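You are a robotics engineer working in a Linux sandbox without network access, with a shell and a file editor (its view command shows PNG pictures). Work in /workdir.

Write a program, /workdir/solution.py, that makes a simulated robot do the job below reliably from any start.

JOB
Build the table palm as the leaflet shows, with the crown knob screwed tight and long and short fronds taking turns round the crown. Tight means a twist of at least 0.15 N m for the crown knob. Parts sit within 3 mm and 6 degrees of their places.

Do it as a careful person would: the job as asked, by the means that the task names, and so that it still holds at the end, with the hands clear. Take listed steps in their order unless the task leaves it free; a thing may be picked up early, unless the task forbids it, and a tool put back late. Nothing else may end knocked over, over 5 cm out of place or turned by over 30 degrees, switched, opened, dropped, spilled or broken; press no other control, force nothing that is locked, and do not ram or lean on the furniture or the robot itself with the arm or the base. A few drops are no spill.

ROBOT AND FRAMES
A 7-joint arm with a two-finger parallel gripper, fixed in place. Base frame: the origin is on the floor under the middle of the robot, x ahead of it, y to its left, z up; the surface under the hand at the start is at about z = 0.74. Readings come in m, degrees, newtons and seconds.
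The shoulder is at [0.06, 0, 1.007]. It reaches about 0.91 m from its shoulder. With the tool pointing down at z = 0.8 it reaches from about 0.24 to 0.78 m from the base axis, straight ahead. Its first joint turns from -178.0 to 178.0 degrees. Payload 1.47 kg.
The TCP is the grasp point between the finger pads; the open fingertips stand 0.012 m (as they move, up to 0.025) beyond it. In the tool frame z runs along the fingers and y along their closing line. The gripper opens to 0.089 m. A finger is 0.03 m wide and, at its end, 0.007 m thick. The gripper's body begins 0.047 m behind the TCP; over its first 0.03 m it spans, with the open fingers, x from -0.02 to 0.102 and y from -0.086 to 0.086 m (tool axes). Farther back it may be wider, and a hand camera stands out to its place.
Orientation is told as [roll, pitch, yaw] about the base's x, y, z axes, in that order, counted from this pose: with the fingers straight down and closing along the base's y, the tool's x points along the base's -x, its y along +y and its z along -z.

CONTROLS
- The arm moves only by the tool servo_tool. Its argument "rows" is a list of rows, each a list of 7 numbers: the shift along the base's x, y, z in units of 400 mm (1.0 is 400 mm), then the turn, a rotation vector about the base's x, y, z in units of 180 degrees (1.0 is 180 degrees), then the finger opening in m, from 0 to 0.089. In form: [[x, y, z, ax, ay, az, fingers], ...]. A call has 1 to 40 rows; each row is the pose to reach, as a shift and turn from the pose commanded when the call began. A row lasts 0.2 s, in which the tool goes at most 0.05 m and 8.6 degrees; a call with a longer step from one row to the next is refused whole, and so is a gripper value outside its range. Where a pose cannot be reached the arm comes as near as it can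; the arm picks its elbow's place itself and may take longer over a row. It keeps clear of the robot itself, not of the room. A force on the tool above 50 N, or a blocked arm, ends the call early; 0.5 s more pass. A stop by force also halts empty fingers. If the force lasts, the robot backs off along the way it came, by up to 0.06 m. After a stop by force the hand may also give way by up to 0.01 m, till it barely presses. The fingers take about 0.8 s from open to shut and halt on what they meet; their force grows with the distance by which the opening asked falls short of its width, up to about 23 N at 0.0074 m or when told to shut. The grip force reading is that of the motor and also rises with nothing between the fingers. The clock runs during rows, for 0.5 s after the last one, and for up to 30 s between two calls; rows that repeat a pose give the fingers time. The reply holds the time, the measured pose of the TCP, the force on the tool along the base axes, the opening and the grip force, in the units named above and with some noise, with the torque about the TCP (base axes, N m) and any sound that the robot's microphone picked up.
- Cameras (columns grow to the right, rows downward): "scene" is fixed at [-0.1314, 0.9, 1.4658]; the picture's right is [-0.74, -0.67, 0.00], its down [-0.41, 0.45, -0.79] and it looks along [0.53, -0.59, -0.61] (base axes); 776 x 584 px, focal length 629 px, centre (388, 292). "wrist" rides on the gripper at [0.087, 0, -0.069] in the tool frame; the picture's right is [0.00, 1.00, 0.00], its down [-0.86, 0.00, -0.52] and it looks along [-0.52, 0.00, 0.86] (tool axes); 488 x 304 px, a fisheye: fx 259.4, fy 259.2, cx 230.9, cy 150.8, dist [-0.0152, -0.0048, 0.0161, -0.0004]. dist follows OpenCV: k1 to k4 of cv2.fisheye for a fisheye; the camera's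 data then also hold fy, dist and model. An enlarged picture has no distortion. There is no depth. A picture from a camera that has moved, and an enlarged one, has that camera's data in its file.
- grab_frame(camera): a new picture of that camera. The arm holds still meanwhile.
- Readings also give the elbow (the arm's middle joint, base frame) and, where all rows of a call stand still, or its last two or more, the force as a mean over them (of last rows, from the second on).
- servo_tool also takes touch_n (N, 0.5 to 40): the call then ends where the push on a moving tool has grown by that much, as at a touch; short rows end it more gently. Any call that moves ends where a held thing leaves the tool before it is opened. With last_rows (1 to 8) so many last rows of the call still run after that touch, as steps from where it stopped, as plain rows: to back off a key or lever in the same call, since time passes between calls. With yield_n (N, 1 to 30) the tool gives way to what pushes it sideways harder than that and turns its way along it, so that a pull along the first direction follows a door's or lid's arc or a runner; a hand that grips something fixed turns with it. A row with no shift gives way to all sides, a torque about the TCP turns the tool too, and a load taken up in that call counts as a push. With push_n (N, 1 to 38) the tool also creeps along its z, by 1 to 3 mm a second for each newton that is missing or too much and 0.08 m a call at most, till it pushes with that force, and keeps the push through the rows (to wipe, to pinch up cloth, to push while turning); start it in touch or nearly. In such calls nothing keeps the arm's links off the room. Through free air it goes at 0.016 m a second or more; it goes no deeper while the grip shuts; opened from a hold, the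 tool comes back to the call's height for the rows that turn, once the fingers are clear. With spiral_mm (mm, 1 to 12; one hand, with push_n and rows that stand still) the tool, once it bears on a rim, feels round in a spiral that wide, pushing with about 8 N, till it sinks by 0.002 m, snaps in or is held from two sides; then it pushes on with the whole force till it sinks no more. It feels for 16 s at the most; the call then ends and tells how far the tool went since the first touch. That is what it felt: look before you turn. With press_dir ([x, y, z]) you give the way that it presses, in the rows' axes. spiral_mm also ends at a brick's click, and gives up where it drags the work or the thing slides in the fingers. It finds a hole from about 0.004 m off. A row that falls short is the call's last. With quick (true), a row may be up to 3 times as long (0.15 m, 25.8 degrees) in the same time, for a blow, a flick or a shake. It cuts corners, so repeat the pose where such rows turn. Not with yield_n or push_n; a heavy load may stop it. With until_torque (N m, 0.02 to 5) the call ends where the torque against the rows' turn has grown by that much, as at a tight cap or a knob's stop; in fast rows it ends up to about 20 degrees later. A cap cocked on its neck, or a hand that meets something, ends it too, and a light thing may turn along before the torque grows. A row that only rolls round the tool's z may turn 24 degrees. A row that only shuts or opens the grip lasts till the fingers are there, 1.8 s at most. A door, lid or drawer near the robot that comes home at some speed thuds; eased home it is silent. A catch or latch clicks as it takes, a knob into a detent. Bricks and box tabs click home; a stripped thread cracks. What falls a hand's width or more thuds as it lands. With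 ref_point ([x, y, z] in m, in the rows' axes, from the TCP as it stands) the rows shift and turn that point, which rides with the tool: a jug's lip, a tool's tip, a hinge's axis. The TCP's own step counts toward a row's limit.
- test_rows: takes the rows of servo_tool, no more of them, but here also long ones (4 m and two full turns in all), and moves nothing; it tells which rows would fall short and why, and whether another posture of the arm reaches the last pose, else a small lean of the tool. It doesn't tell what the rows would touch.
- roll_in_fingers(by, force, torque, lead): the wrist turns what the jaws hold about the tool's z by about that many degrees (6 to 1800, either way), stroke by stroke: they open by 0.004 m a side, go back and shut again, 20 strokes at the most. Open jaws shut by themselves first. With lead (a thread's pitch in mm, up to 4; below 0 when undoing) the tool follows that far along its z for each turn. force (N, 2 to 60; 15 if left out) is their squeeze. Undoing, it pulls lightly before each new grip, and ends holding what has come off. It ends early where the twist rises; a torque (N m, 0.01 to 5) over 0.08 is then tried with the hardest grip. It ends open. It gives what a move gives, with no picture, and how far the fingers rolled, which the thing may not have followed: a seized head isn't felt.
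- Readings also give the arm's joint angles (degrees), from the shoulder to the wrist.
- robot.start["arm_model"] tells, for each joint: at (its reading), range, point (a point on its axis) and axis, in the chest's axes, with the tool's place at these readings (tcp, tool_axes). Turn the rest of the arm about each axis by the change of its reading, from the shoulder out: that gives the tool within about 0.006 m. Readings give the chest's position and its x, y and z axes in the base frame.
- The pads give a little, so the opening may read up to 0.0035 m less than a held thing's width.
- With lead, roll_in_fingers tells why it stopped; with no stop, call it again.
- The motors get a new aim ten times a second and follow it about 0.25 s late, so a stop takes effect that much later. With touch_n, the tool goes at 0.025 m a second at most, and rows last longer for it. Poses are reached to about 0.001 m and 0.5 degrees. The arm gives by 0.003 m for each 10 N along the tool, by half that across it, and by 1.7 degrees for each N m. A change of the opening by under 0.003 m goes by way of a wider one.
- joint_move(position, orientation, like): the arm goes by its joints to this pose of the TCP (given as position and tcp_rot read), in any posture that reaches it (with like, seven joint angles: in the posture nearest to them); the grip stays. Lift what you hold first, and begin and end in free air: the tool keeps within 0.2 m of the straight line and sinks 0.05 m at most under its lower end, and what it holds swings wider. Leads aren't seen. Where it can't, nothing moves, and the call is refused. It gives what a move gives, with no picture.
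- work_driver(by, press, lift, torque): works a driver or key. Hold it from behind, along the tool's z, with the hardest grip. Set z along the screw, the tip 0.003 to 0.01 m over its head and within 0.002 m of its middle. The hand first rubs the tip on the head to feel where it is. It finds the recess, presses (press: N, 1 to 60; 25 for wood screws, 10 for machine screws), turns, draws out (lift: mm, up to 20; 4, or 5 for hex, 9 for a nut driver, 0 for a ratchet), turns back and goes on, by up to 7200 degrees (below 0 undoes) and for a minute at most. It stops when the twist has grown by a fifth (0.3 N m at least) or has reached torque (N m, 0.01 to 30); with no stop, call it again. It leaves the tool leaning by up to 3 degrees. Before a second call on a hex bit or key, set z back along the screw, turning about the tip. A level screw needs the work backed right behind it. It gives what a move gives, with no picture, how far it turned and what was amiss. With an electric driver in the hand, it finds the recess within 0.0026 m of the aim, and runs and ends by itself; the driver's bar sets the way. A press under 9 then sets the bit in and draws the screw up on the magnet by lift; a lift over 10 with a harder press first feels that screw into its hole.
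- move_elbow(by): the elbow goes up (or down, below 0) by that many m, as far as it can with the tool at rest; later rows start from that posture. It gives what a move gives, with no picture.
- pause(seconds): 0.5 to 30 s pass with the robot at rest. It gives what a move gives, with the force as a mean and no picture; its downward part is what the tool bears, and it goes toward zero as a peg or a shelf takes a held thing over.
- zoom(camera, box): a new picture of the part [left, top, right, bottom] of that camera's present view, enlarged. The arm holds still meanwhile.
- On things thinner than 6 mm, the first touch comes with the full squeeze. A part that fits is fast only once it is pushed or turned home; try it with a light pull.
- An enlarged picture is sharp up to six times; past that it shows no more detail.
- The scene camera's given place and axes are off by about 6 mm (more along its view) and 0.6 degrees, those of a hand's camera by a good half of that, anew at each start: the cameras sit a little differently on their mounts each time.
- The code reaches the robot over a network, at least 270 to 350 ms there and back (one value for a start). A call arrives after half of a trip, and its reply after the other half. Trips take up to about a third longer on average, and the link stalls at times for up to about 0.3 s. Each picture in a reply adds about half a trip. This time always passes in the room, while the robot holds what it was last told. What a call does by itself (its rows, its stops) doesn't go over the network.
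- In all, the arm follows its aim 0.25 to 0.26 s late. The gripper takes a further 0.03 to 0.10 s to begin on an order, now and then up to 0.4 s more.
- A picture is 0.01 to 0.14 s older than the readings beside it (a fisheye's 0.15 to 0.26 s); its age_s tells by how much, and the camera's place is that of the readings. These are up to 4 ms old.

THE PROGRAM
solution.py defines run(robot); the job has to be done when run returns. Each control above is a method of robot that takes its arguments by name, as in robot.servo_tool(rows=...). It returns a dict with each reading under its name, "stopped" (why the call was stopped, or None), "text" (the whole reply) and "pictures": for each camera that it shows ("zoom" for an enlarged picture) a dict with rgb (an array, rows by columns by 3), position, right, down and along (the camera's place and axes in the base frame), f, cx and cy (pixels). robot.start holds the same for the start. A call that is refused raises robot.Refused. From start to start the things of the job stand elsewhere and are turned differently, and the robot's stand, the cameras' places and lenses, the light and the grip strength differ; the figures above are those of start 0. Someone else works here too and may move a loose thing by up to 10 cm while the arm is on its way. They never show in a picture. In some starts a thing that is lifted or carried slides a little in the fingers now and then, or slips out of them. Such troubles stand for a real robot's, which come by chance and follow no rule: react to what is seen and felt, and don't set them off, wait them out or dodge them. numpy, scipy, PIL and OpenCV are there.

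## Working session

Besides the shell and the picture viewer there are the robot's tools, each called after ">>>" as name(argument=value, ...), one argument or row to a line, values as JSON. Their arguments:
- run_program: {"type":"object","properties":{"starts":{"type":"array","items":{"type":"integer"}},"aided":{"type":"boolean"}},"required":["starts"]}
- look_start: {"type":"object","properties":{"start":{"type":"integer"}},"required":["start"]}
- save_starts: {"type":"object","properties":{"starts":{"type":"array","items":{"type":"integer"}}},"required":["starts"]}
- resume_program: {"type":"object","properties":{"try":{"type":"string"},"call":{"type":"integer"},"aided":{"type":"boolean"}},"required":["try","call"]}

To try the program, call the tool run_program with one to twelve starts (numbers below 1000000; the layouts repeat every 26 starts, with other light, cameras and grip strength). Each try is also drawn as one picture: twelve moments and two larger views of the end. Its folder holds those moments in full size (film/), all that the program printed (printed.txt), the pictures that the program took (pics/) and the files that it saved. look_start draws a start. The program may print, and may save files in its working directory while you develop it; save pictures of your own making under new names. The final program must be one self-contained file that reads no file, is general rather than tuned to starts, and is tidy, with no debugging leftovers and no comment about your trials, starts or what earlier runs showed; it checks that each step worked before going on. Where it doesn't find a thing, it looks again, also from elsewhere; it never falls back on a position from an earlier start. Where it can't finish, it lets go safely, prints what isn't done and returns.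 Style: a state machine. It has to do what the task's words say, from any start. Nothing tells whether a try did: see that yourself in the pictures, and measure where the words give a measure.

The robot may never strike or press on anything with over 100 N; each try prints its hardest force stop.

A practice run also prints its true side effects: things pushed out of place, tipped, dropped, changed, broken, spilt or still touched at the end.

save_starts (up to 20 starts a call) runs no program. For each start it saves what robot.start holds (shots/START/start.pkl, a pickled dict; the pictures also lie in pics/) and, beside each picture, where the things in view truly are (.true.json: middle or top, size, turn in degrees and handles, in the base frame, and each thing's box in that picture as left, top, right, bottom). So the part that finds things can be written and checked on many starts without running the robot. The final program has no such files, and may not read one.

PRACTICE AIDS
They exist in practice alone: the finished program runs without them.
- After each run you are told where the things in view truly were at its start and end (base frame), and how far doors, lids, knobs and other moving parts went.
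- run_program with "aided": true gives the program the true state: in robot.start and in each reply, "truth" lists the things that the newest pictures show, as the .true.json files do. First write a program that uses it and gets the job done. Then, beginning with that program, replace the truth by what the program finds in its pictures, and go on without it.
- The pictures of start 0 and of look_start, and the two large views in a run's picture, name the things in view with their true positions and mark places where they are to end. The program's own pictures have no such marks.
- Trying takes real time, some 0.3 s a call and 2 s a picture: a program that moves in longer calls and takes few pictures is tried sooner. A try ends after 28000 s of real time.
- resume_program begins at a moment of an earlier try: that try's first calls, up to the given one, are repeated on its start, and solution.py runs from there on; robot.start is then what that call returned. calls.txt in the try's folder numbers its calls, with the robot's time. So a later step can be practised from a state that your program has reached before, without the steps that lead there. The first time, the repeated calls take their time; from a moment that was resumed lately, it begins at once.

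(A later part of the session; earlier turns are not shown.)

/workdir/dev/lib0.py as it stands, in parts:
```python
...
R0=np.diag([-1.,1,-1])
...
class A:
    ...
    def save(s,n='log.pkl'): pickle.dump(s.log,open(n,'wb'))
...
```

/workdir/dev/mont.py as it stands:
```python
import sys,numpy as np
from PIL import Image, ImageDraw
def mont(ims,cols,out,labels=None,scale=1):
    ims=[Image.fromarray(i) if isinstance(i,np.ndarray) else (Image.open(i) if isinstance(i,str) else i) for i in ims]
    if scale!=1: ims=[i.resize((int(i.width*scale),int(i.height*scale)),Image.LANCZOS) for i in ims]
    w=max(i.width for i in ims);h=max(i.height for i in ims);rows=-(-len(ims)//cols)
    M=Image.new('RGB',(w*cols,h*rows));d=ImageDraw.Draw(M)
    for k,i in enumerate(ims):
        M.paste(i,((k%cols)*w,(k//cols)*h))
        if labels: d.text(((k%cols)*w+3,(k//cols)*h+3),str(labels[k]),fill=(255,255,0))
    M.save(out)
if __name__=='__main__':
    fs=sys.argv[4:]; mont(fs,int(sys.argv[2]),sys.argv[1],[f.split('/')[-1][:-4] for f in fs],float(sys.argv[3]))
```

View /workdir/pics/t.png

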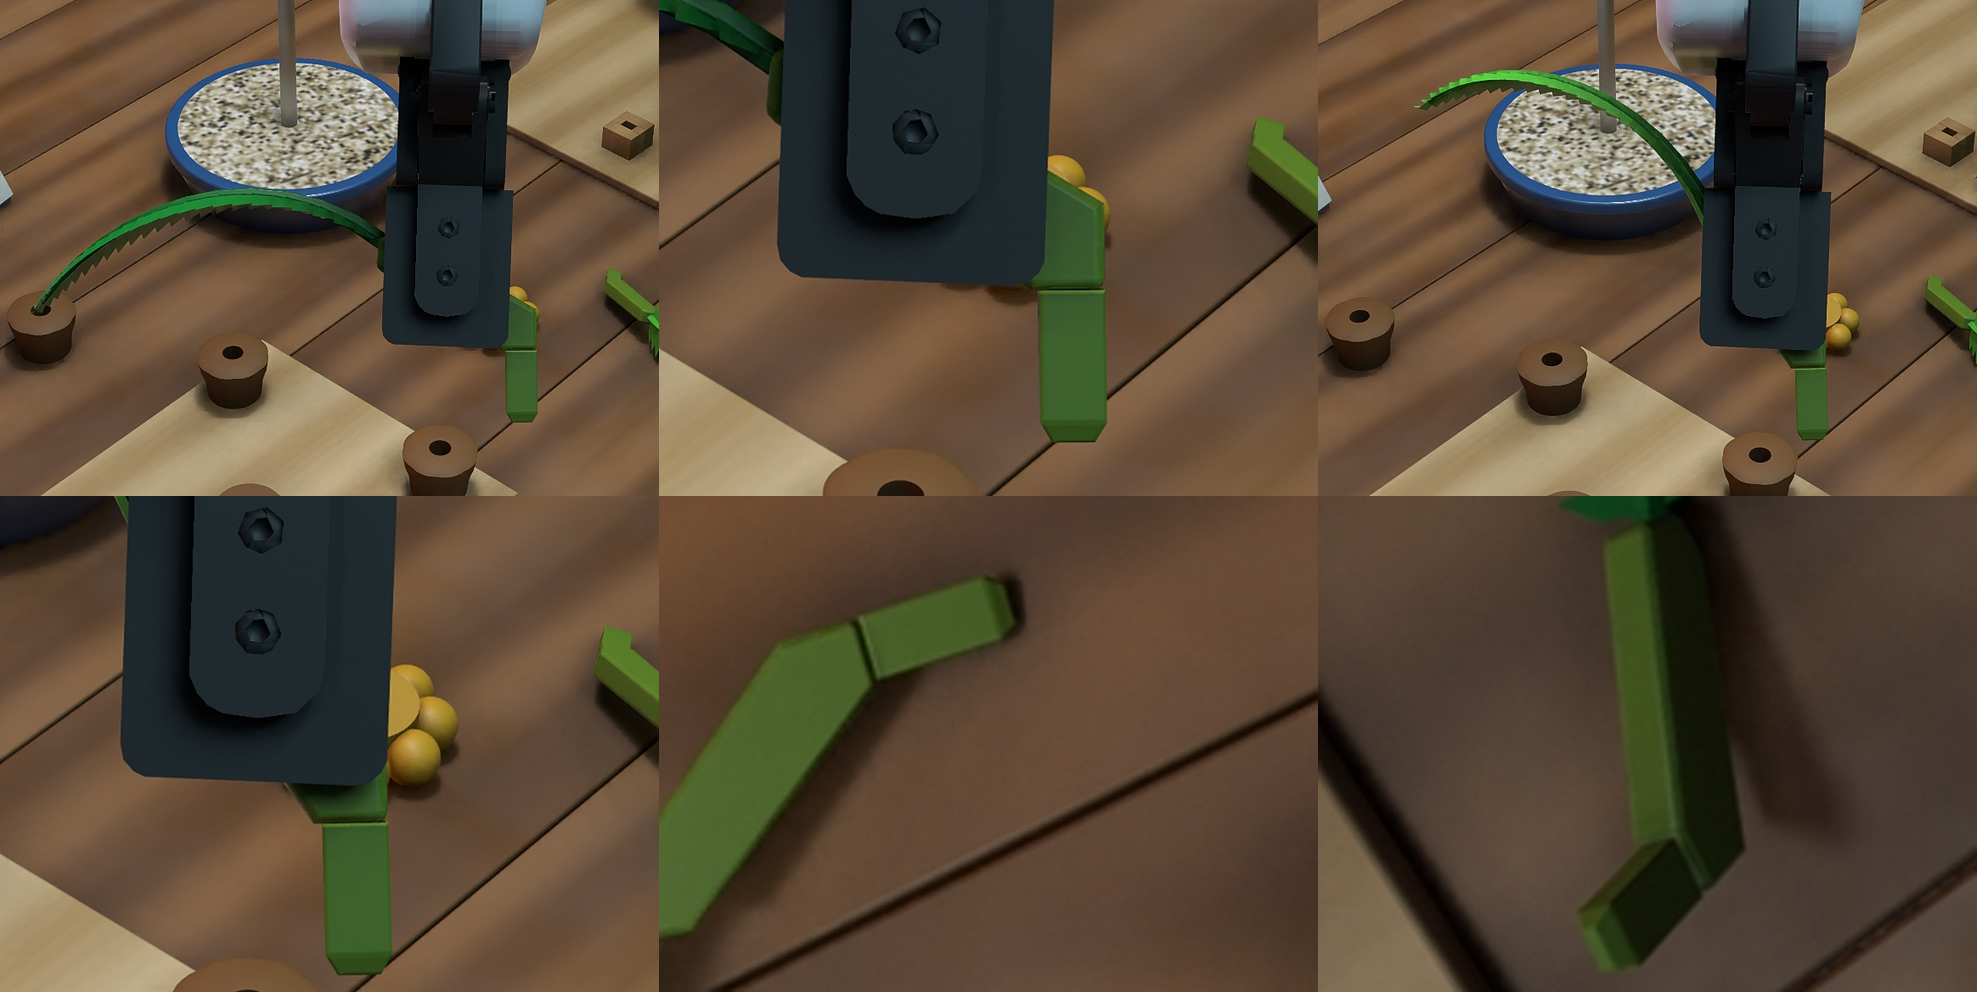

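```bash
cd /workdir; cat > dev/core0.py <<'E'
import numpy as np, cv2, pickle
from scipy.spatial.transform import Rotation as Rot
from scipy.optimize import least_squares
np.set_printoptions(precision=4,suppress=True,linewidth=200)
class View:
    def __init__(s,pic,mount=None):
        s.rgb=pic['rgb'];s.f=pic['f'];s.c=np.array([pic['cx']-0.5,pic['cy']-0.5])
        s.C0=np.array(pic['position'],float);s.R0=Rot.from_matrix(np.array([pic['right'],pic['down'],pic['along']]).T).as_matrix()
        s.set(np.zeros(6) if mount is None else mount)
    def set(s,x):
        s.C=s.C0+s.R0@x[:3];s.R=s.R0@Rot.from_rotvec(x[3:6]).as_matrix()
    def proj(s,P):
        v=(np.asarray(P)-s.C)@s.R
        return v[...,:2]/np.maximum(v[...,2:],1e-3)*s.f+s.c
    def rays(s,uv):
        uv=np.asarray(uv,float);d=np.concatenate([(uv-s.c)/s.f,np.ones(uv.shape[:-1]+(1,))],-1)@s.R.T
        return d/np.linalg.norm(d,axis=-1,keepdims=True)
    def H(s,o,step):
        K=np.array([[s.f,0,s.c[0]],[0,s.f,s.c[1]],[0,0,1]])
        return K@s.R.T@np.c_[[step,0,0],[0,step,0],np.array(o)-s.C]
    def plan(s,img,o,step,size):
        return cv2.warpPerspective(img,s.H(o,step),size,flags=cv2.WARP_INVERSE_MAP|cv2.INTER_LINEAR)
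def calibrate(V,pot):
    step=0.0003;o=[pot[0]-0.075,pot[1]-0.075,0.778]
    for v in V: v.set(np.zeros(6))
    ims=[v.plan(cv2.cvtColor(v.rgb,cv2.COLOR_RGB2GRAY),o,step,(500,500)) for v in V]
    pts=[(x,y) for x in range(70,440,30) for y in range(70,440,30) if 40<np.hypot(x-250,y-250)<185]
    obs=[]
    for k,im in enumerate(ims):
        H=V[k].H(o,step)
        for j,(x,y) in enumerate(pts):
            q=np.array([x,y],float)
            if k:
                m=cv2.matchTemplate(im[y-55:y+56,x-55:x+56],ims[0][y-14:y+15,x-14:x+15],cv2.TM_CCOEFF_NORMED);_,mv,_,(a,b)=cv2.minMaxLoc(m)
                if mv<0.8 or not(0<a<82 and 0<b<82): continue
                q+=[a-41+(m[b,a-1]-m[b,a+1])/(2*(m[b,a-1]+m[b,a+1]-2*mv)),b-41+(m[b-1,a]-m[b+1,a])/(2*(m[b-1,a]+m[b+1,a]-2*mv))]
            u=H@np.r_[q,1];obs.append((k,j,*(u[:2]/u[2])))
    obs=np.array(obs);kk=obs[:,0].astype(int);jj=obs[:,1].astype(int)
    def res(x):
        X=np.zeros((len(obs),2))
        for k,v in enumerate(V):
            v.set(x);d=v.rays(obs[kk==k,2:]);X[kk==k]=(v.C+d*((x[6]-v.C[2])/d[:,2:]))[:,:2]
        M=np.array([np.bincount(jj,X[:,i]) for i in (0,1)]).T/np.bincount(jj)[:,None]
        return np.r_[((X-M[jj])*1000).ravel()]
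    s=least_squares(res,[0,0,0,0,0,0,0.778],loss='soft_l1',f_scale=0.1,x_scale=1e-3)
    return s.x,np.median(np.abs(s.fun)),np.bincount(kk)
def green(rgb):
    a=rgb.astype(np.float32);return (a[...,1]-a[...,0])/(a[...,1]+a[...,0]+30)
E
cat > dev/c2.py <<'E'
import sys;sys.path.insert(0,'dev')
from core0 import *
M={}
for s,pot in ((0,(0.567,0.175)),(2,(0.577,0.068)),(4,(0.442,0.042)),(9,(0.665,0.182)),(11,(0.454,0.095))):
    L=pickle.load(open('runs/004_start0/log.pkl','rb')) if s==0 else pickle.load(open(f'runs/009_start{s}/log.pkl','rb'))['log']
    V=[View(e['pic']) for e in L if e['tag']=='pot']
    try:
        x,r,n=calibrate(V,pot);M[s]=x[:6]
        print(s,x[:3]*1000,np.degrees(x[3:6]),x[6],r,n)
    except Exception as e: print(s,e)
pickle.dump(M,open('dev/mounts.pkl','wb'))
from mont import mont
L=pickle.load(open('runs/009_start4/log.pkl','rb'))['log']
L4=pickle.load(open('runs/004_start0/log.pkl','rb'))
a=cv2.resize(L4[13]['pic']['rgb'][140:330,20:400],None,fx=4,fy=4,interpolation=cv2.INTER_CUBIC)
b=cv2.resize(L4[14]['pic']['rgb'][140:330,30:410],None,fx=4,fy=4,interpolation=cv2.INTER_CUBIC)
mont([a,b],1,'pics/t.png')
E
python dev/c2.py
```

```text
0 [1.56   3.3787 6.7373] [ 0.3586 -0.016  -0.0441] 0.7781571267544207 0.047544960629752886 [116  98  98 102 114 115  99 101]
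2 [-1.3036  2.8408  3.561 ] [ 0.1049 -0.2617 -0.3675] 0.777662179279324 0.06332749124133424 [116  97  96  98  99]
4 [ 4.4698  5.103  42.2598] [ 0.8683 -0.8853  1.5724] 0.7782911782483856 0.05552902363960277 [116  71  85  70  85]
9 [-1.0127  1.2949 -6.0111] [-0.3048  0.0614  1.1003] 0.7778910981262751 0.08618983460466356 [116  95  94  96  98]
11 [-3.71    2.0736 16.3082] [ 0.2428  0.302  -1.5831] 0.7780701446425733 0.05288701992649247 [116  96  94  98]
```

View /workdir/pics/t.png

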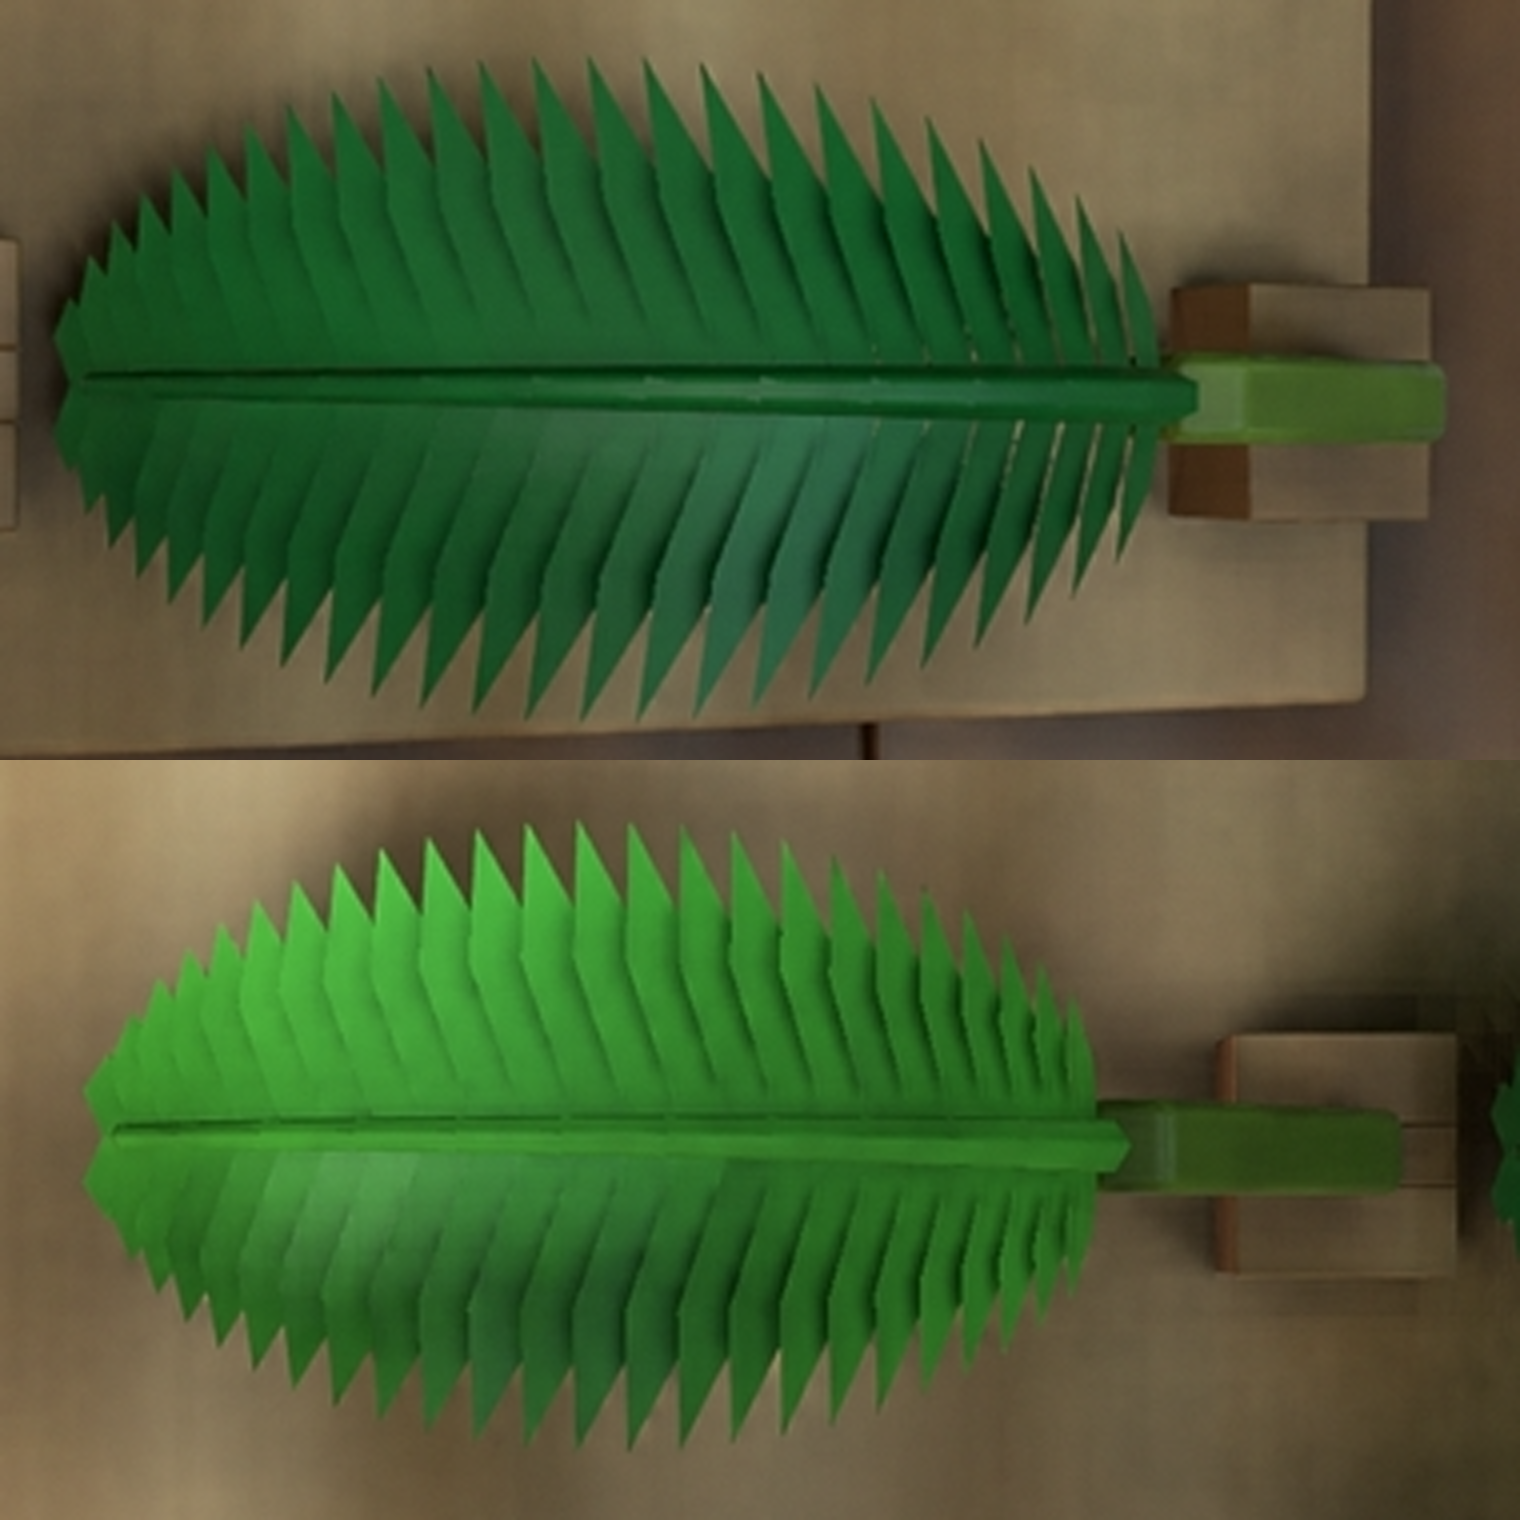

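```bash
cd /workdir; cat > dev/frfit.py <<'E'
import sys;sys.path.insert(0,'dev')
from core0 import *
from mont import mont
from lib0 import rpy
X0=np.r_[np.array([1.535,3.359,6.173])/1000,np.radians([0.354,-0.009,-0.179])]
def build(p,N):
    # mm
    h1,p3x,p3z,p4x,p4z,p5x,p5z,p6x,p6z=p[:9]
    bz=p[9:17].reshape(4,2);wc=p[17:23];sw0,sw1,dr0,dr1,m,hw0,hw1,hr,tw,msw,mdr,u0=p[23:35]
    prof=np.array([[-4,0],[4,0],[p3x,p3z],[p4x,p4z],[p5x,p5z],[p6x,p6z],[-4,h1]])
    hulls=[np.array([[x,y,z] for x,z in prof for y in (-3.9,3.9)]),
           np.array([[x*a,y*b,z] for a,b,z in ((4,2.5,0),(4,2.5,-15.5),(2.8,1.3,-18)) for x in(-1,1) for y in (-1,1)])]
    def B(u):
        u=u[:,None];P=(1-u)**3*bz[0]+3*u*(1-u)**2*bz[1]+3*u*u*(1-u)*bz[2]+u**3*bz[3]
        T=(1-u)**2*(bz[1]-bz[0])+2*u*(1-u)*(bz[2]-bz[1])+u*u*(bz[3]-bz[2]);T=T/np.linalg.norm(T,axis=1)[:,None]
        z=np.zeros(len(u));return np.c_[P[:,0],z,P[:,1]],np.c_[T[:,0],z,T[:,1]],np.c_[-T[:,1],z,T[:,0]]
    s=np.linspace(0,1,N);P,T,Nn=B(u0/100+(1-u0/100)*s);Y=np.array([0,1.,0])
    w=np.polynomial.chebyshev.chebval(2*s-1,wc)[:,None];s=s[:,None]
    leaves=[]
    for sg in (1,-1):
        tip=P+w*(sg*Y-Nn*dr0/20)+T*(sw0+w*sw1/20)-Nn*dr1
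        mid=P+w*m/20*sg*Y+T*msw/20*(sw0+w*sw1/20)-Nn*mdr*w/20
        hv=T*(hw0+hw1*s)+Nn*tw
        leaves+=list(np.stack([P-T*hr,mid-hv,tip,mid+hv,P+T*hr],1))
    P,T,Nn=B(np.linspace(0,1,9));r=np.linspace(2.4,0.7,9)[:,None]
    ring=np.stack([P+r*(np.cos(a)*Nn+np.sin(a)*Y) for a in np.arange(6)*np.pi/3],1)
    ribs=[np.r_[ring[i],ring[i+1]] for i in range(8)]
    return [h/1000 for h in hulls+ribs],np.array(leaves)/1000
def render(v,model,R,t,roi,ss):
    x0,y0,x1,y1=roi;im=np.zeros((int((y1-y0)*ss),int((x1-x0)*ss)),np.uint8)
    f=lambda P:(((v.proj(P@R.T+t)-[x0-0.5,y0-0.5])*ss-0.5)*16).round().clip(-1e6,1e6).astype(np.int32)
    for h in model[0]: cv2.fillConvexPoly(im,cv2.convexHull(f(h)),255,8,4)
    for l in f(model[1]): cv2.fillPoly(im,[l],255,8,4)
    return cv2.resize(im,(x1-x0,y1-y0),interpolation=cv2.INTER_AREA).astype(np.float32)/255
def soft(rgb):
    a=rgb.astype(np.float32);d=a[...,1]-a[...,0]-0.0*a[...,1]
    g=green(rgb);fg=(g>0.04).astype(np.uint8);k=np.ones((3,3),np.uint8)
    F=cv2.erode(fg,k).astype(np.float32);Bk=cv2.erode(1-fg,k,iterations=2).astype(np.float32)
    bl=lambda x:cv2.GaussianBlur(x,(0,0),4)
    df=bl(d*F)/(bl(F)+1e-4);db=bl(d*Bk)/(bl(Bk)+1e-4)
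    al=np.clip((d-db)/np.maximum(df-db,10),0,1);al[F>0]=1;al[Bk>0]=0
    return al
P0={'long':np.array([11,37,22,38,30,30,30,13,20.5, 36,27,66,52,104,44,124,11, 17,-2,-8,0,0,0, 2,5,3,0,11,2.4,0.5,2,0,10,1,3.]),
    'short':np.array([9,25,30,27,38,22,41,8,25, 25,38,38,72,72,88,98,70, 15,-2,-7,0,0,0, 2,4,3,0,11,2.4,0.5,2,0,10,1,3.])}
def data(kind):
    L=pickle.load(open('runs/004_start0/log.pkl','rb'));L5=pickle.load(open('runs/005_start0/log.pkl','rb'))
    G=[]
    ids=range(8,14) if kind=='long' else range(14,21)
    G.append([View(L[i]['pic'],X0) for i in ids])
    G.append([View(L5[15 if kind=='long' else 21]['pic'])])
    return G,L5
if __name__=='__main__':
    kind=sys.argv[1];N=int(sys.argv[2]);G,L5=data(kind);p=P0[kind].copy()
    poses=[np.r_[0,0.05,0,[0.2835,0.025,0.764] if kind=='long' else [0.417,-0.110,0.764]]]
    e=L5[15 if kind=='long' else 21];v=G[1][0]
    Rf=e['R']@np.diag([1,-1,-1.]);uv=np.array([521,349])/0.85 if kind=='long' else np.array([1811-1319,368])/0.85
    d=v.rays(uv);poses.append(np.r_[Rot.from_matrix(Rf).as_rotvec(),v.C+d*((e['p']-v.C)@d)])
    items=[]
    for gi,g in enumerate(G):
        for v in g:
            a=v.rgb.astype(np.float32);al=soft(v.rgb);g_=green(v.rgb)
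            wt=np.ones(al.shape,np.float32)
            if gi==1:
                hue=cv2.cvtColor(v.rgb,cv2.COLOR_RGB2HSV)[...,0]
                al=soft(np.where(((hue>88)&(hue<130))[...,None],np.uint8([60,50,40]),v.rgb))
                wt[:405,(448 if kind=='long' else 447):606]=0;wt[:,690:]=0
                wt[cv2.dilate(((hue>95)&(hue<130)).astype(np.uint8),np.ones((3,3)))>0]=0
            items.append(dict(v=v,g=gi,al=al,wt=wt))
    def unpack(x):
        ps=[(Rot.from_rotvec(x[35+6*i:38+6*i]/60).as_matrix()@Rot.from_rotvec(poses[i][:3]).as_matrix(),poses[i][3:]+x[38+6*i:41+6*i]/1000) for i in range(len(poses))]
        return build(x[:35],N),ps
    x=np.r_[p,np.zeros(12)]
    try:
        x=np.load(f'dev/fr_{kind}_{N}.npy');stages=[(2,0,6,0.3),(1,0,8,0.15)]
    except: stages=[(8,1,6,1.0),(5,0,6,0.8),(3,0,6,0.5),(2,0,6,0.3),(1,0,8,0.15)]
    x0=np.r_[p,np.zeros(12)]
    for sig,poseonly,its,h in stages:
      for it in range(its):
        m,ps=unpack(x)
        for I in items:
            H,W=I['al'].shape;full=render(I['v'],m,*ps[I['g']],(0,0,W,H),1)>0.3
            k=int(2*sig+5);band=cv2.dilate(full.astype(np.uint8),np.ones((2*k+1,2*k+1)))
            n,lab=cv2.connectedComponents((I['al']>0.5).astype(np.uint8))
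            ys,xs=np.nonzero(band);I['roi']=(xs.min(),ys.min(),xs.max()+1,ys.max()+1);sl=np.s_[ys.min():ys.max()+1,xs.min():xs.max()+1]
            I['w']=(band*I['wt'])[sl];I['o']=I['al'][sl]
        def res(x):
            m,ps=unpack(x);st=max(1,int(sig))
            return np.concatenate([st*cv2.GaussianBlur((render(I['v'],m,*ps[I['g']],I['roi'],4 if sig<2 else 2)-I['o'])*I['w'],(0,0),sig*0.7)[::st,::st].ravel() for I in items])
        r=res(x);idx=range(35,len(x)) if poseonly else range(len(x))
        J=np.array([(res(x+h*np.eye(len(x))[i])-res(x-h*np.eye(len(x))[i]))/(2*h) for i in idx]).T
        w=1/(1+(r/max(1,int(sig))/0.5)**2);idx=list(idx);lam=np.where(np.array(idx)<35,0.3,0.01)
        dx=-np.linalg.solve(J.T@(J*w[:,None])+np.diag(lam+2),J.T@(w*r)+lam*(x-x0)[idx]);x[idx]+=dx*min(1,4/np.abs(dx).max())*1.2
      print(sig,round(float((r**2).sum())),flush=True)
    np.save(f'dev/fr_{kind}_{N}.npy',x);print(x.round(2).tolist());m,ps=unpack(x)
    allp=np.concatenate(m[0]+[m[1].reshape(-1,3)]);print('bbox',allp.min(0),allp.max(0),np.ptp(allp,axis=0));print(ps[0][1],Rot.from_matrix(ps[0][0]).as_rotvec(degrees=True))
    ims=[]
    for I in items:
        a=render(I['v'],m,*ps[I['g']],I['roi'],4);ims.append((np.dstack([a,I['o'],I['w']*0.3])*255).astype(np.uint8))
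    mont(ims,4,f'pics/fit_{kind}{N}.png')
E
(timeout 560 python dev/frfit.py long 26 > /tmp/l.txt 2>&1 &  timeout 560 python dev/frfit.py short 26 >/tmp/s.txt 2>&1; wait); cat /tmp/l.txt /tmp/s.txt
```

```text
8 5777
5 2647
3 4412
2 6497
1 9507
[9.51, 34.82, 24.11, 34.48, 28.1, 28.84, 29.78, 13.18, 19.44, 35.41, 28.19, 59.89, 51.52, 104.56, 39.4, 122.78, 15.67, 17.65, -3.13, -6.97, -0.87, 0.13, -0.23, 4.09, 3.87, 0.83, 1.05, 14.57, 1.9, 1.24, 3.38, 0.4, 8.35, 0.41, 1.79, -0.34, 2.3, -2.34, 0.04, 1.45, 3.78, -6.9, -0.71, -0.44, 0.86, -1.54, -1.85]
bbox [-0.004  -0.0248 -0.018 ] [0.1263 0.0248 0.0425] [0.1303 0.0496 0.0605]
[0.2835 0.0265 0.7678] [-0.2711  5.0595 -2.2467]
8 4849
5 2170
3 3712
2 5889
1 9170
[7.17, 25.44, 30.32, 24.02, 35.93, 18.67, 37.29, 9.02, 24.68, 23.64, 37.79, 39.23, 71.46, 69.97, 84.52, 94.83, 70.22, 15.73, -3.09, -6.01, -0.13, -0.56, -0.15, 0.57, 6.36, 3.09, -0.48, 14.22, 2.32, 1.44, 2.56, 0.33, 6.19, 0.7, 1.37, -0.25, 1.2, -2.34, 1.31, 0.75, 5.34, -2.7, 2.86, 1.68, -4.03, 5.27, 6.17]
bbox [-0.004  -0.0215 -0.018 ] [0.0988 0.0215 0.077 ] [0.1028 0.0431 0.095 ]
[ 0.4183 -0.1092  0.7693] [-0.1802  4.0064 -2.2362]
```

```bash
cd /workdir; python dev/mont.py pics/t.png 1 1 pics/fit_long26.png pics/fit_short26.png
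```

```text
(no output)
```

View /workdir/pics/t.png

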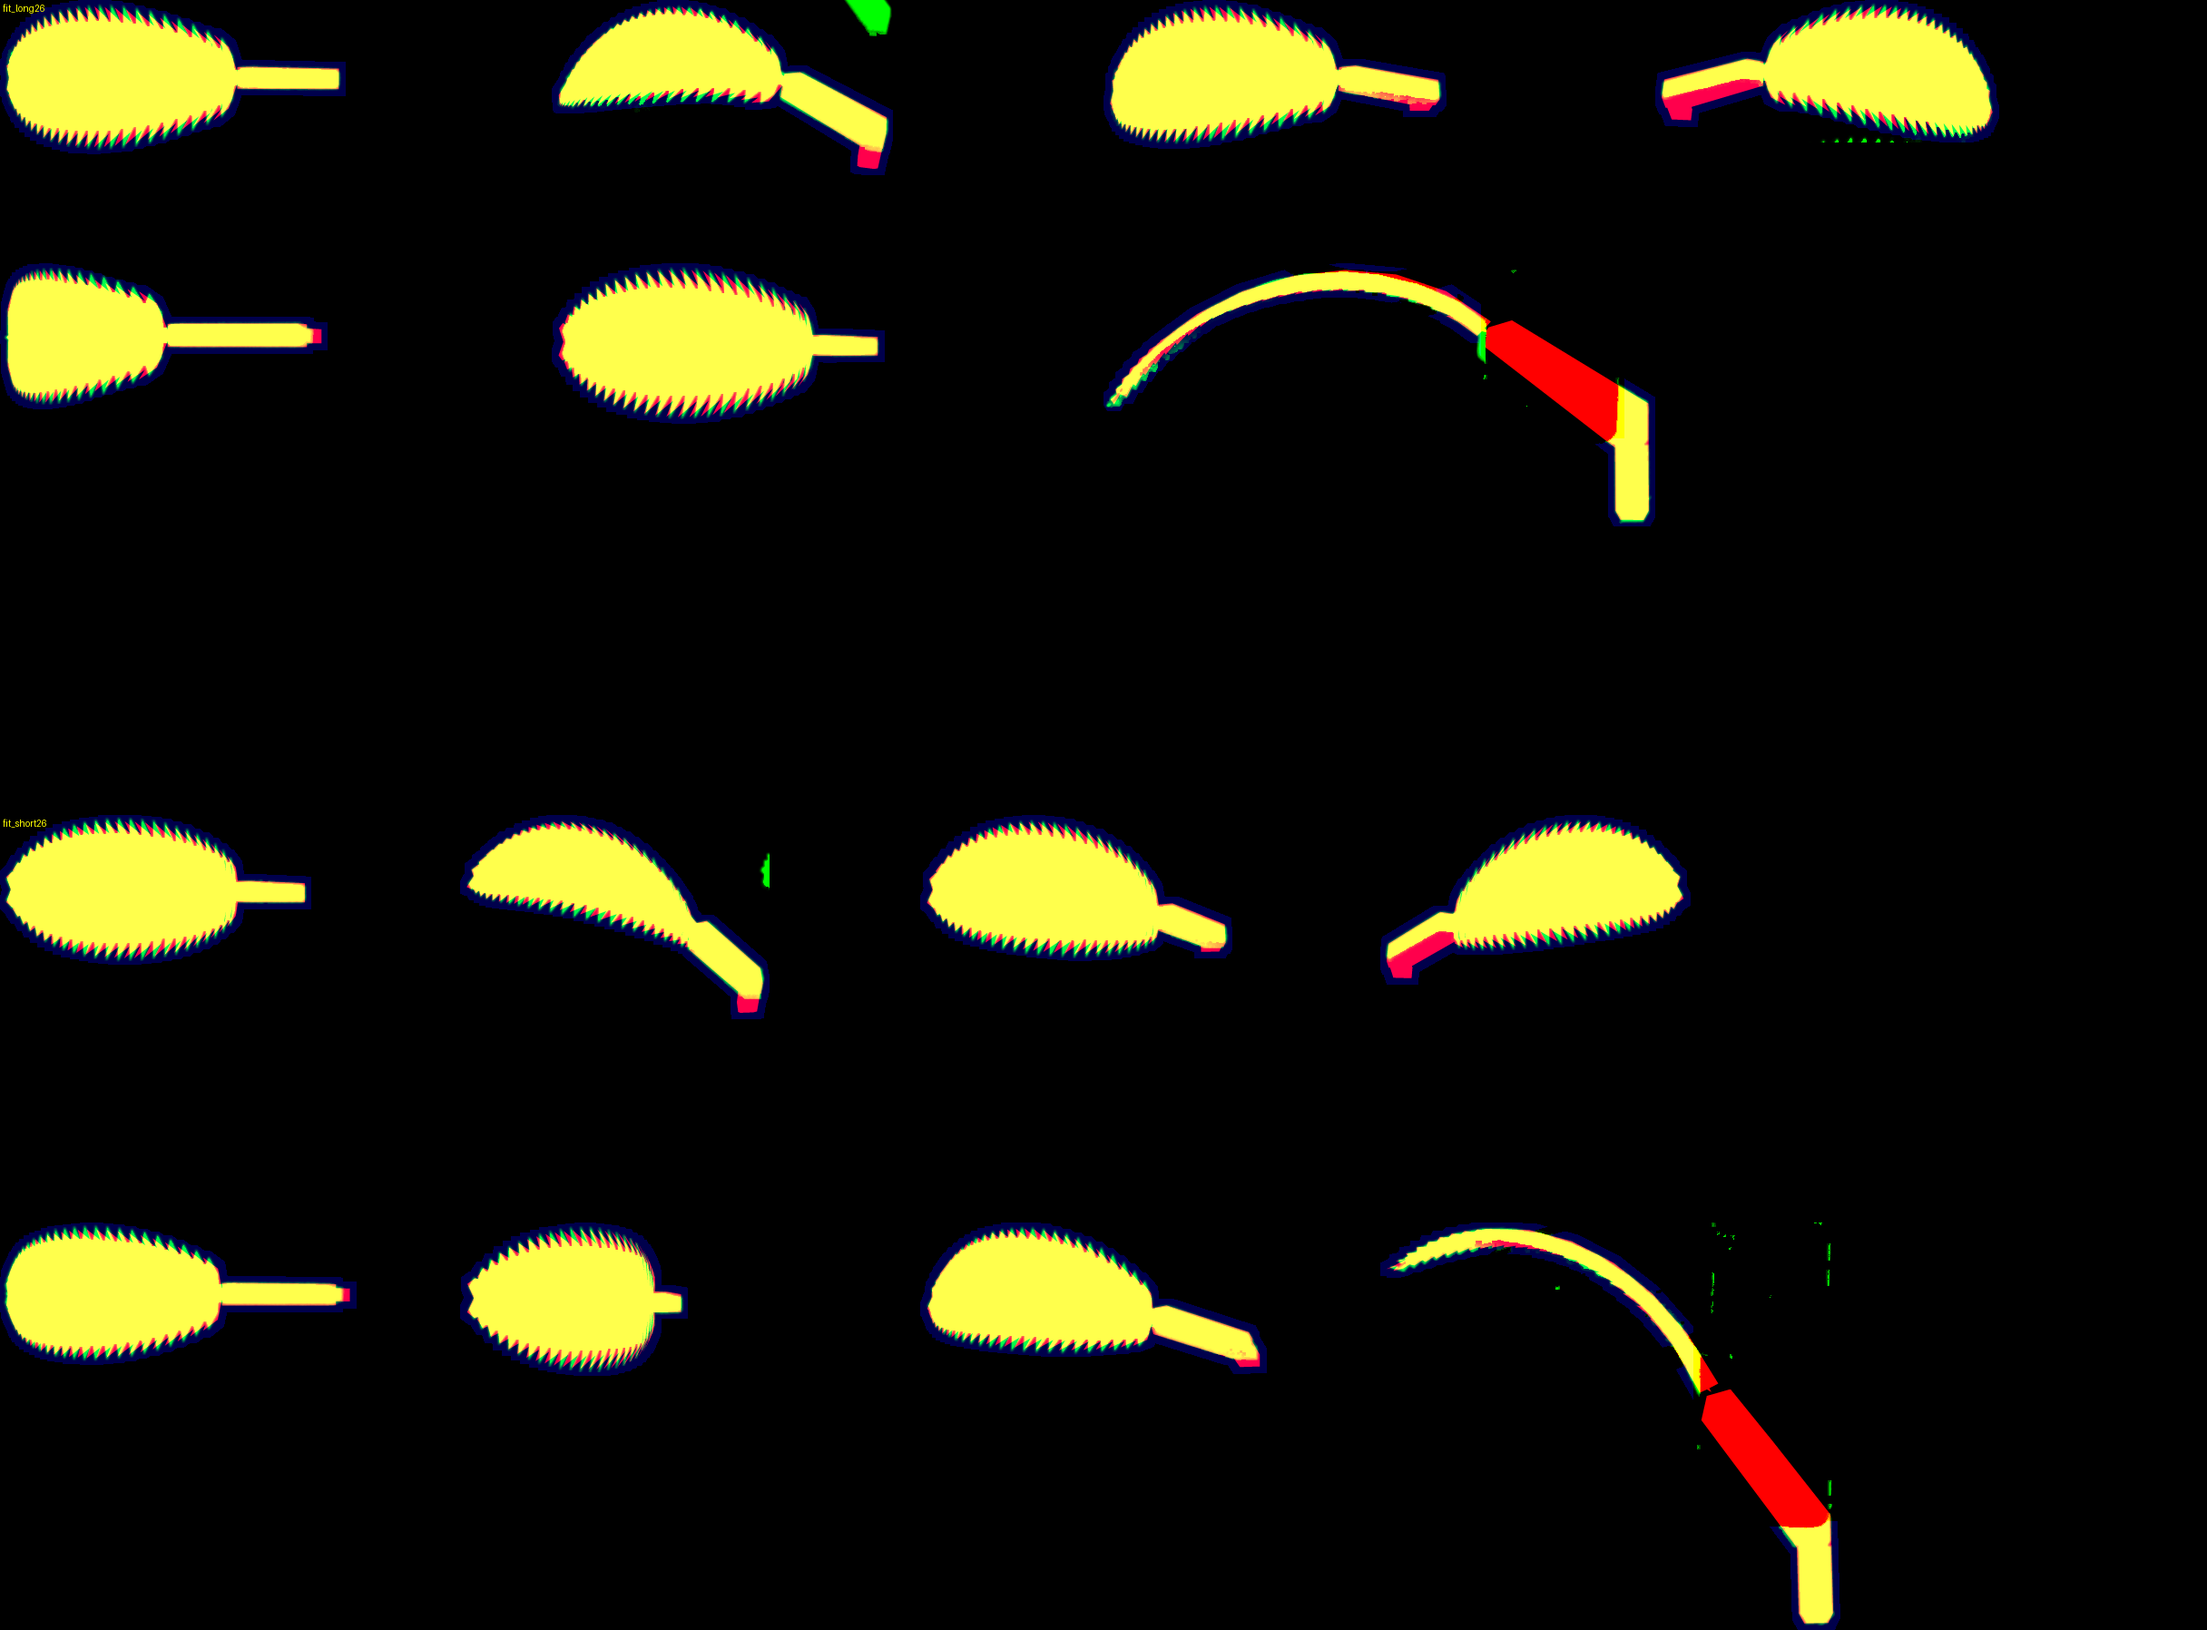

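```bash
cd /workdir; cat > dev/col.py <<'E'
import sys;sys.path.insert(0,'dev')
from core0 import *
from mont import mont
ims=[];lab=[]
sets=[[pickle.load(open('runs/004_start0/log.pkl','rb'))[i] for i in range(8,21)]]
for s in (2,4,9,11): sets.append([e for e in pickle.load(open(f'runs/009_start{s}/log.pkl','rb'))['log'] if 'frond' in e['tag'] or e['tag']=='survey'][4:])
for S in sets:
    a=np.concatenate([cv2.medianBlur(e['pic']['rgb'],3).reshape(-1,3) for e in S]).astype(float);a=a[a.max(1)>25]
    x=np.log((a[:,1]+4)/(a[:,0]+4));y=np.log((a[:,1]+4)/(a[:,2]+4))
    h=np.histogram2d(y,x,bins=(300,400),range=((-0.5,2.5),(-0.8,1.7)))[0]
    im=cv2.applyColorMap((np.log1p(h)*28).clip(0,255).astype(np.uint8)[::-1].copy(),cv2.COLORMAP_JET)[...,::-1].copy()
    for v in (0,0.5,1,1.5):
        u=int((v+0.8)/2.5*400);im[::4,u]=255;u=299-int((v+0.5)/3*300);im[u,::4]=255
    ims.append(im)
mont(ims,3,'pics/t.png',[0,2,4,9,11],1.3)
e=sets[0][3]['pic']['rgb'];print(e[250,120],e[245,130],e[232,120],e[285,150],e[300,330],e[240,300])
E
python dev/col.py
```

```text
[40 43 14] [40 42 12] [ 93 133  51] [100  88  64] [56 61 36] [112 167 126]
```

View /workdir/pics/t.png

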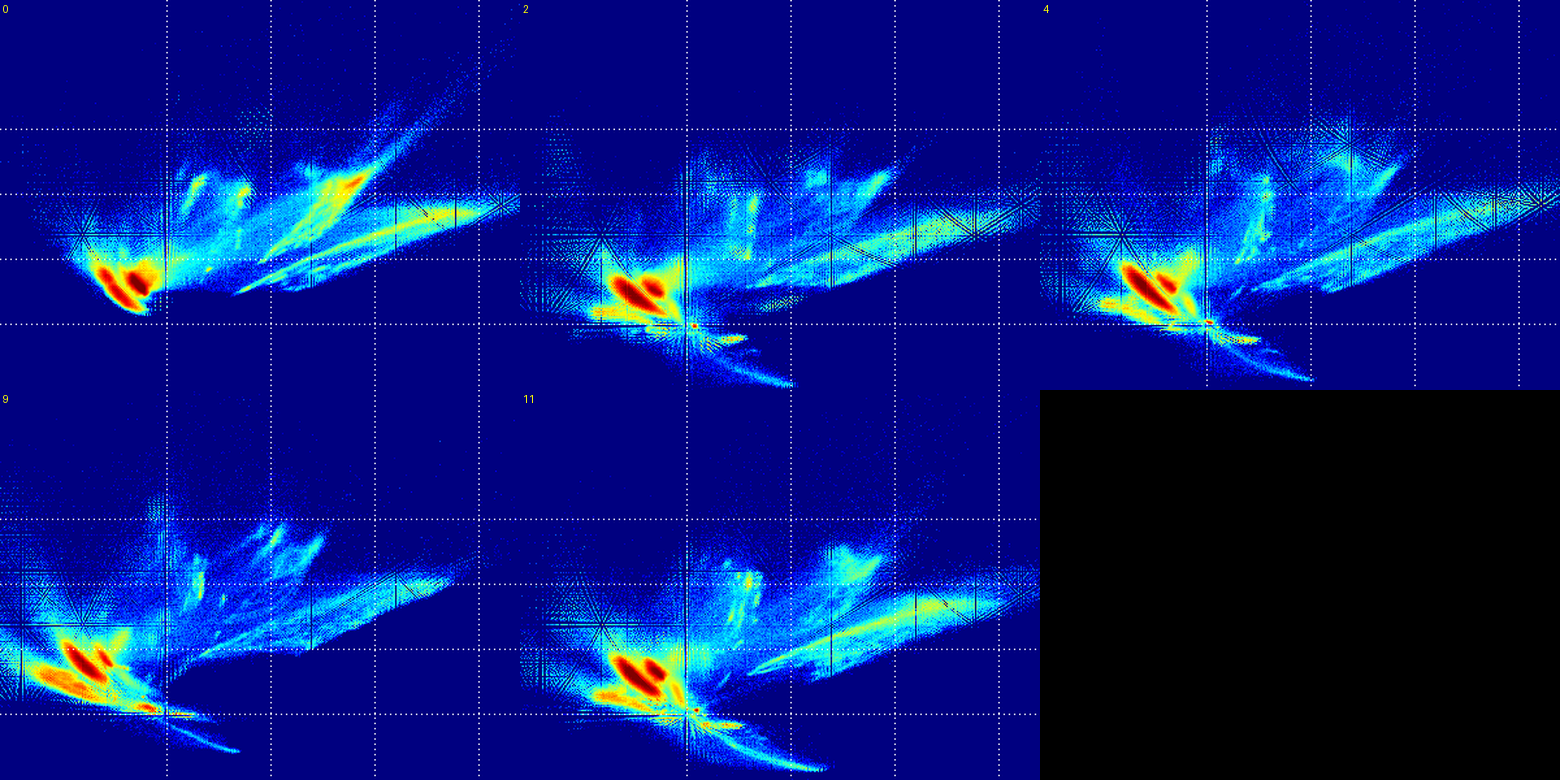

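```bash
cd /workdir; python - <<'E'
import re
s=open('dev/frfit.py').read()
a=s.index('def soft(rgb):');b=s.index("P0={")
s=s[:a]+'''def soft(rgb):
    a=rgb.astype(np.float32);l=np.log(cv2.GaussianBlur(a,(0,0),0.6)+6);x=l[...,1]-l[...,0];y=l[...,1]-l[...,2]
    fg=((x+0.45*y>0.34)&(x>0)).astype(np.uint8);k=np.ones((3,3),np.uint8)
    F=cv2.erode(fg,k).astype(np.float32)[...,None];Bk=cv2.erode(1-fg,k,iterations=2).astype(np.float32)[...,None]
    bl=lambda x:cv2.GaussianBlur(x,(0,0),3).reshape(x.shape)
    cf=bl(a*F)/(bl(F)+1e-9);cb=bl(a*Bk)/(bl(Bk)+1e-9);d=cf-cb
    d=d-0.9*cb*((d*cb).sum(2)/((cb*cb).sum(2)+1e-6))[...,None]
    al=np.clip(((a-cb)*d).sum(2)/np.maximum(((cf-cb)*d).sum(2),20),0,1);al[F[...,0]>0]=1;al[Bk[...,0]>0]=0
    al[bl(F)[...,0]<1e-4]=0;al[bl(Bk)[...,0]<1e-4]=1
    return al
'''+s[b:]
s=s.replace("I['w']=(band*I['wt'])[sl];","I['w']=(band*I['wt']*((render(I['v'],(m[0][1:2],m[1][:0]),*ps[0],(0,0,W,H),1)<0.1) if I['g']==0 else 1))[sl];")
s=s.replace("stages=[(8,1,6,1.0),(5,0,6,0.8),(3,0,6,0.5),(2,0,6,0.3),(1,0,8,0.15)]","stages=[(8,1,6,1.0),(5,0,6,0.8),(3,0,6,0.5),(2,0,10,0.3),(1,0,12,0.15)]")
s=s.replace("17,-2,-8,0,0,0, 2,5,3,0,11,2.4,0.5,2,0,10,1,3.","18.6,-3.1,-7.3,-0.8,0,0, 2,5,2,0.5,12,2.2,0.8,2.5,0,10,1,3.").replace("15,-2,-7,0,0,0, 2,4,3,0,11,2.4,0.5,2,0,10,1,3.","16.6,-3,-6.4,-0.3,0,0, 1,6,2,0.5,12,2.2,0.8,2.5,0,10,1,3.")
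open('dev/frfit.py','w').write(s)
E
(timeout 560 python dev/frfit.py long 24 > /tmp/l.txt 2>&1 &  timeout 560 python dev/frfit.py short 24 >/tmp/s.txt 2>&1; wait); cat /tmp/l.txt /tmp/s.txt; python dev/mont.py pics/t.png 1 0.8 pics/fit_long24.png pics/fit_short24.png
```

```text
8 2101
5 1045
3 2461
2 3441
1 5296
[10.1, 35.58, 24.81, 34.96, 29.37, 28.98, 31.14, 12.75, 20.58, 32.42, 28.07, 69.8, 53.75, 102.4, 38.69, 122.54, 16.97, 18.68, -2.42, -6.57, -0.09, -0.6, -0.16, -2.33, 6.75, 2.52, -1.4, 12.04, 3.03, 0.49, 3.04, 0.73, 10.14, 0.2, 4.83, -0.33, 2.2, -2.36, -0.19, 1.45, 2.6, -5.35, -1.5, 2.72, 1.38, -2.09, -2.72]
bbox [-0.004  -0.0249 -0.018 ] [0.1256 0.0249 0.0433] [0.1296 0.0498 0.0613]
[0.2833 0.0265 0.7666] [-0.2556  4.962  -2.2657]
8 1453
5 837
3 1110
2 1532
1 2423
[8.92, 27.25, 32.71, 26.45, 38.78, 21.16, 40.2, 8.31, 24.73, 24.96, 36.14, 35.65, 69.87, 76.69, 86.03, 100.03, 69.36, 16.11, -3.16, -6.46, -0.1, -0.26, -0.04, -0.41, 6.96, 2.87, -0.04, 12.52, 3.45, -1.16, 1.8, 0.18, 15.52, 1.74, 4.25, -0.07, -1.72, -2.19, 0.28, 0.78, 1.4, -1.89, 3.7, -0.79, -1.11, 1.04, 1.23]
bbox [-0.004  -0.0225 -0.018 ] [0.1028 0.0225 0.0771] [0.1068 0.0451 0.0951]
[ 0.4173 -0.1092  0.7654] [-0.0177  1.2182 -2.09  ]
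```

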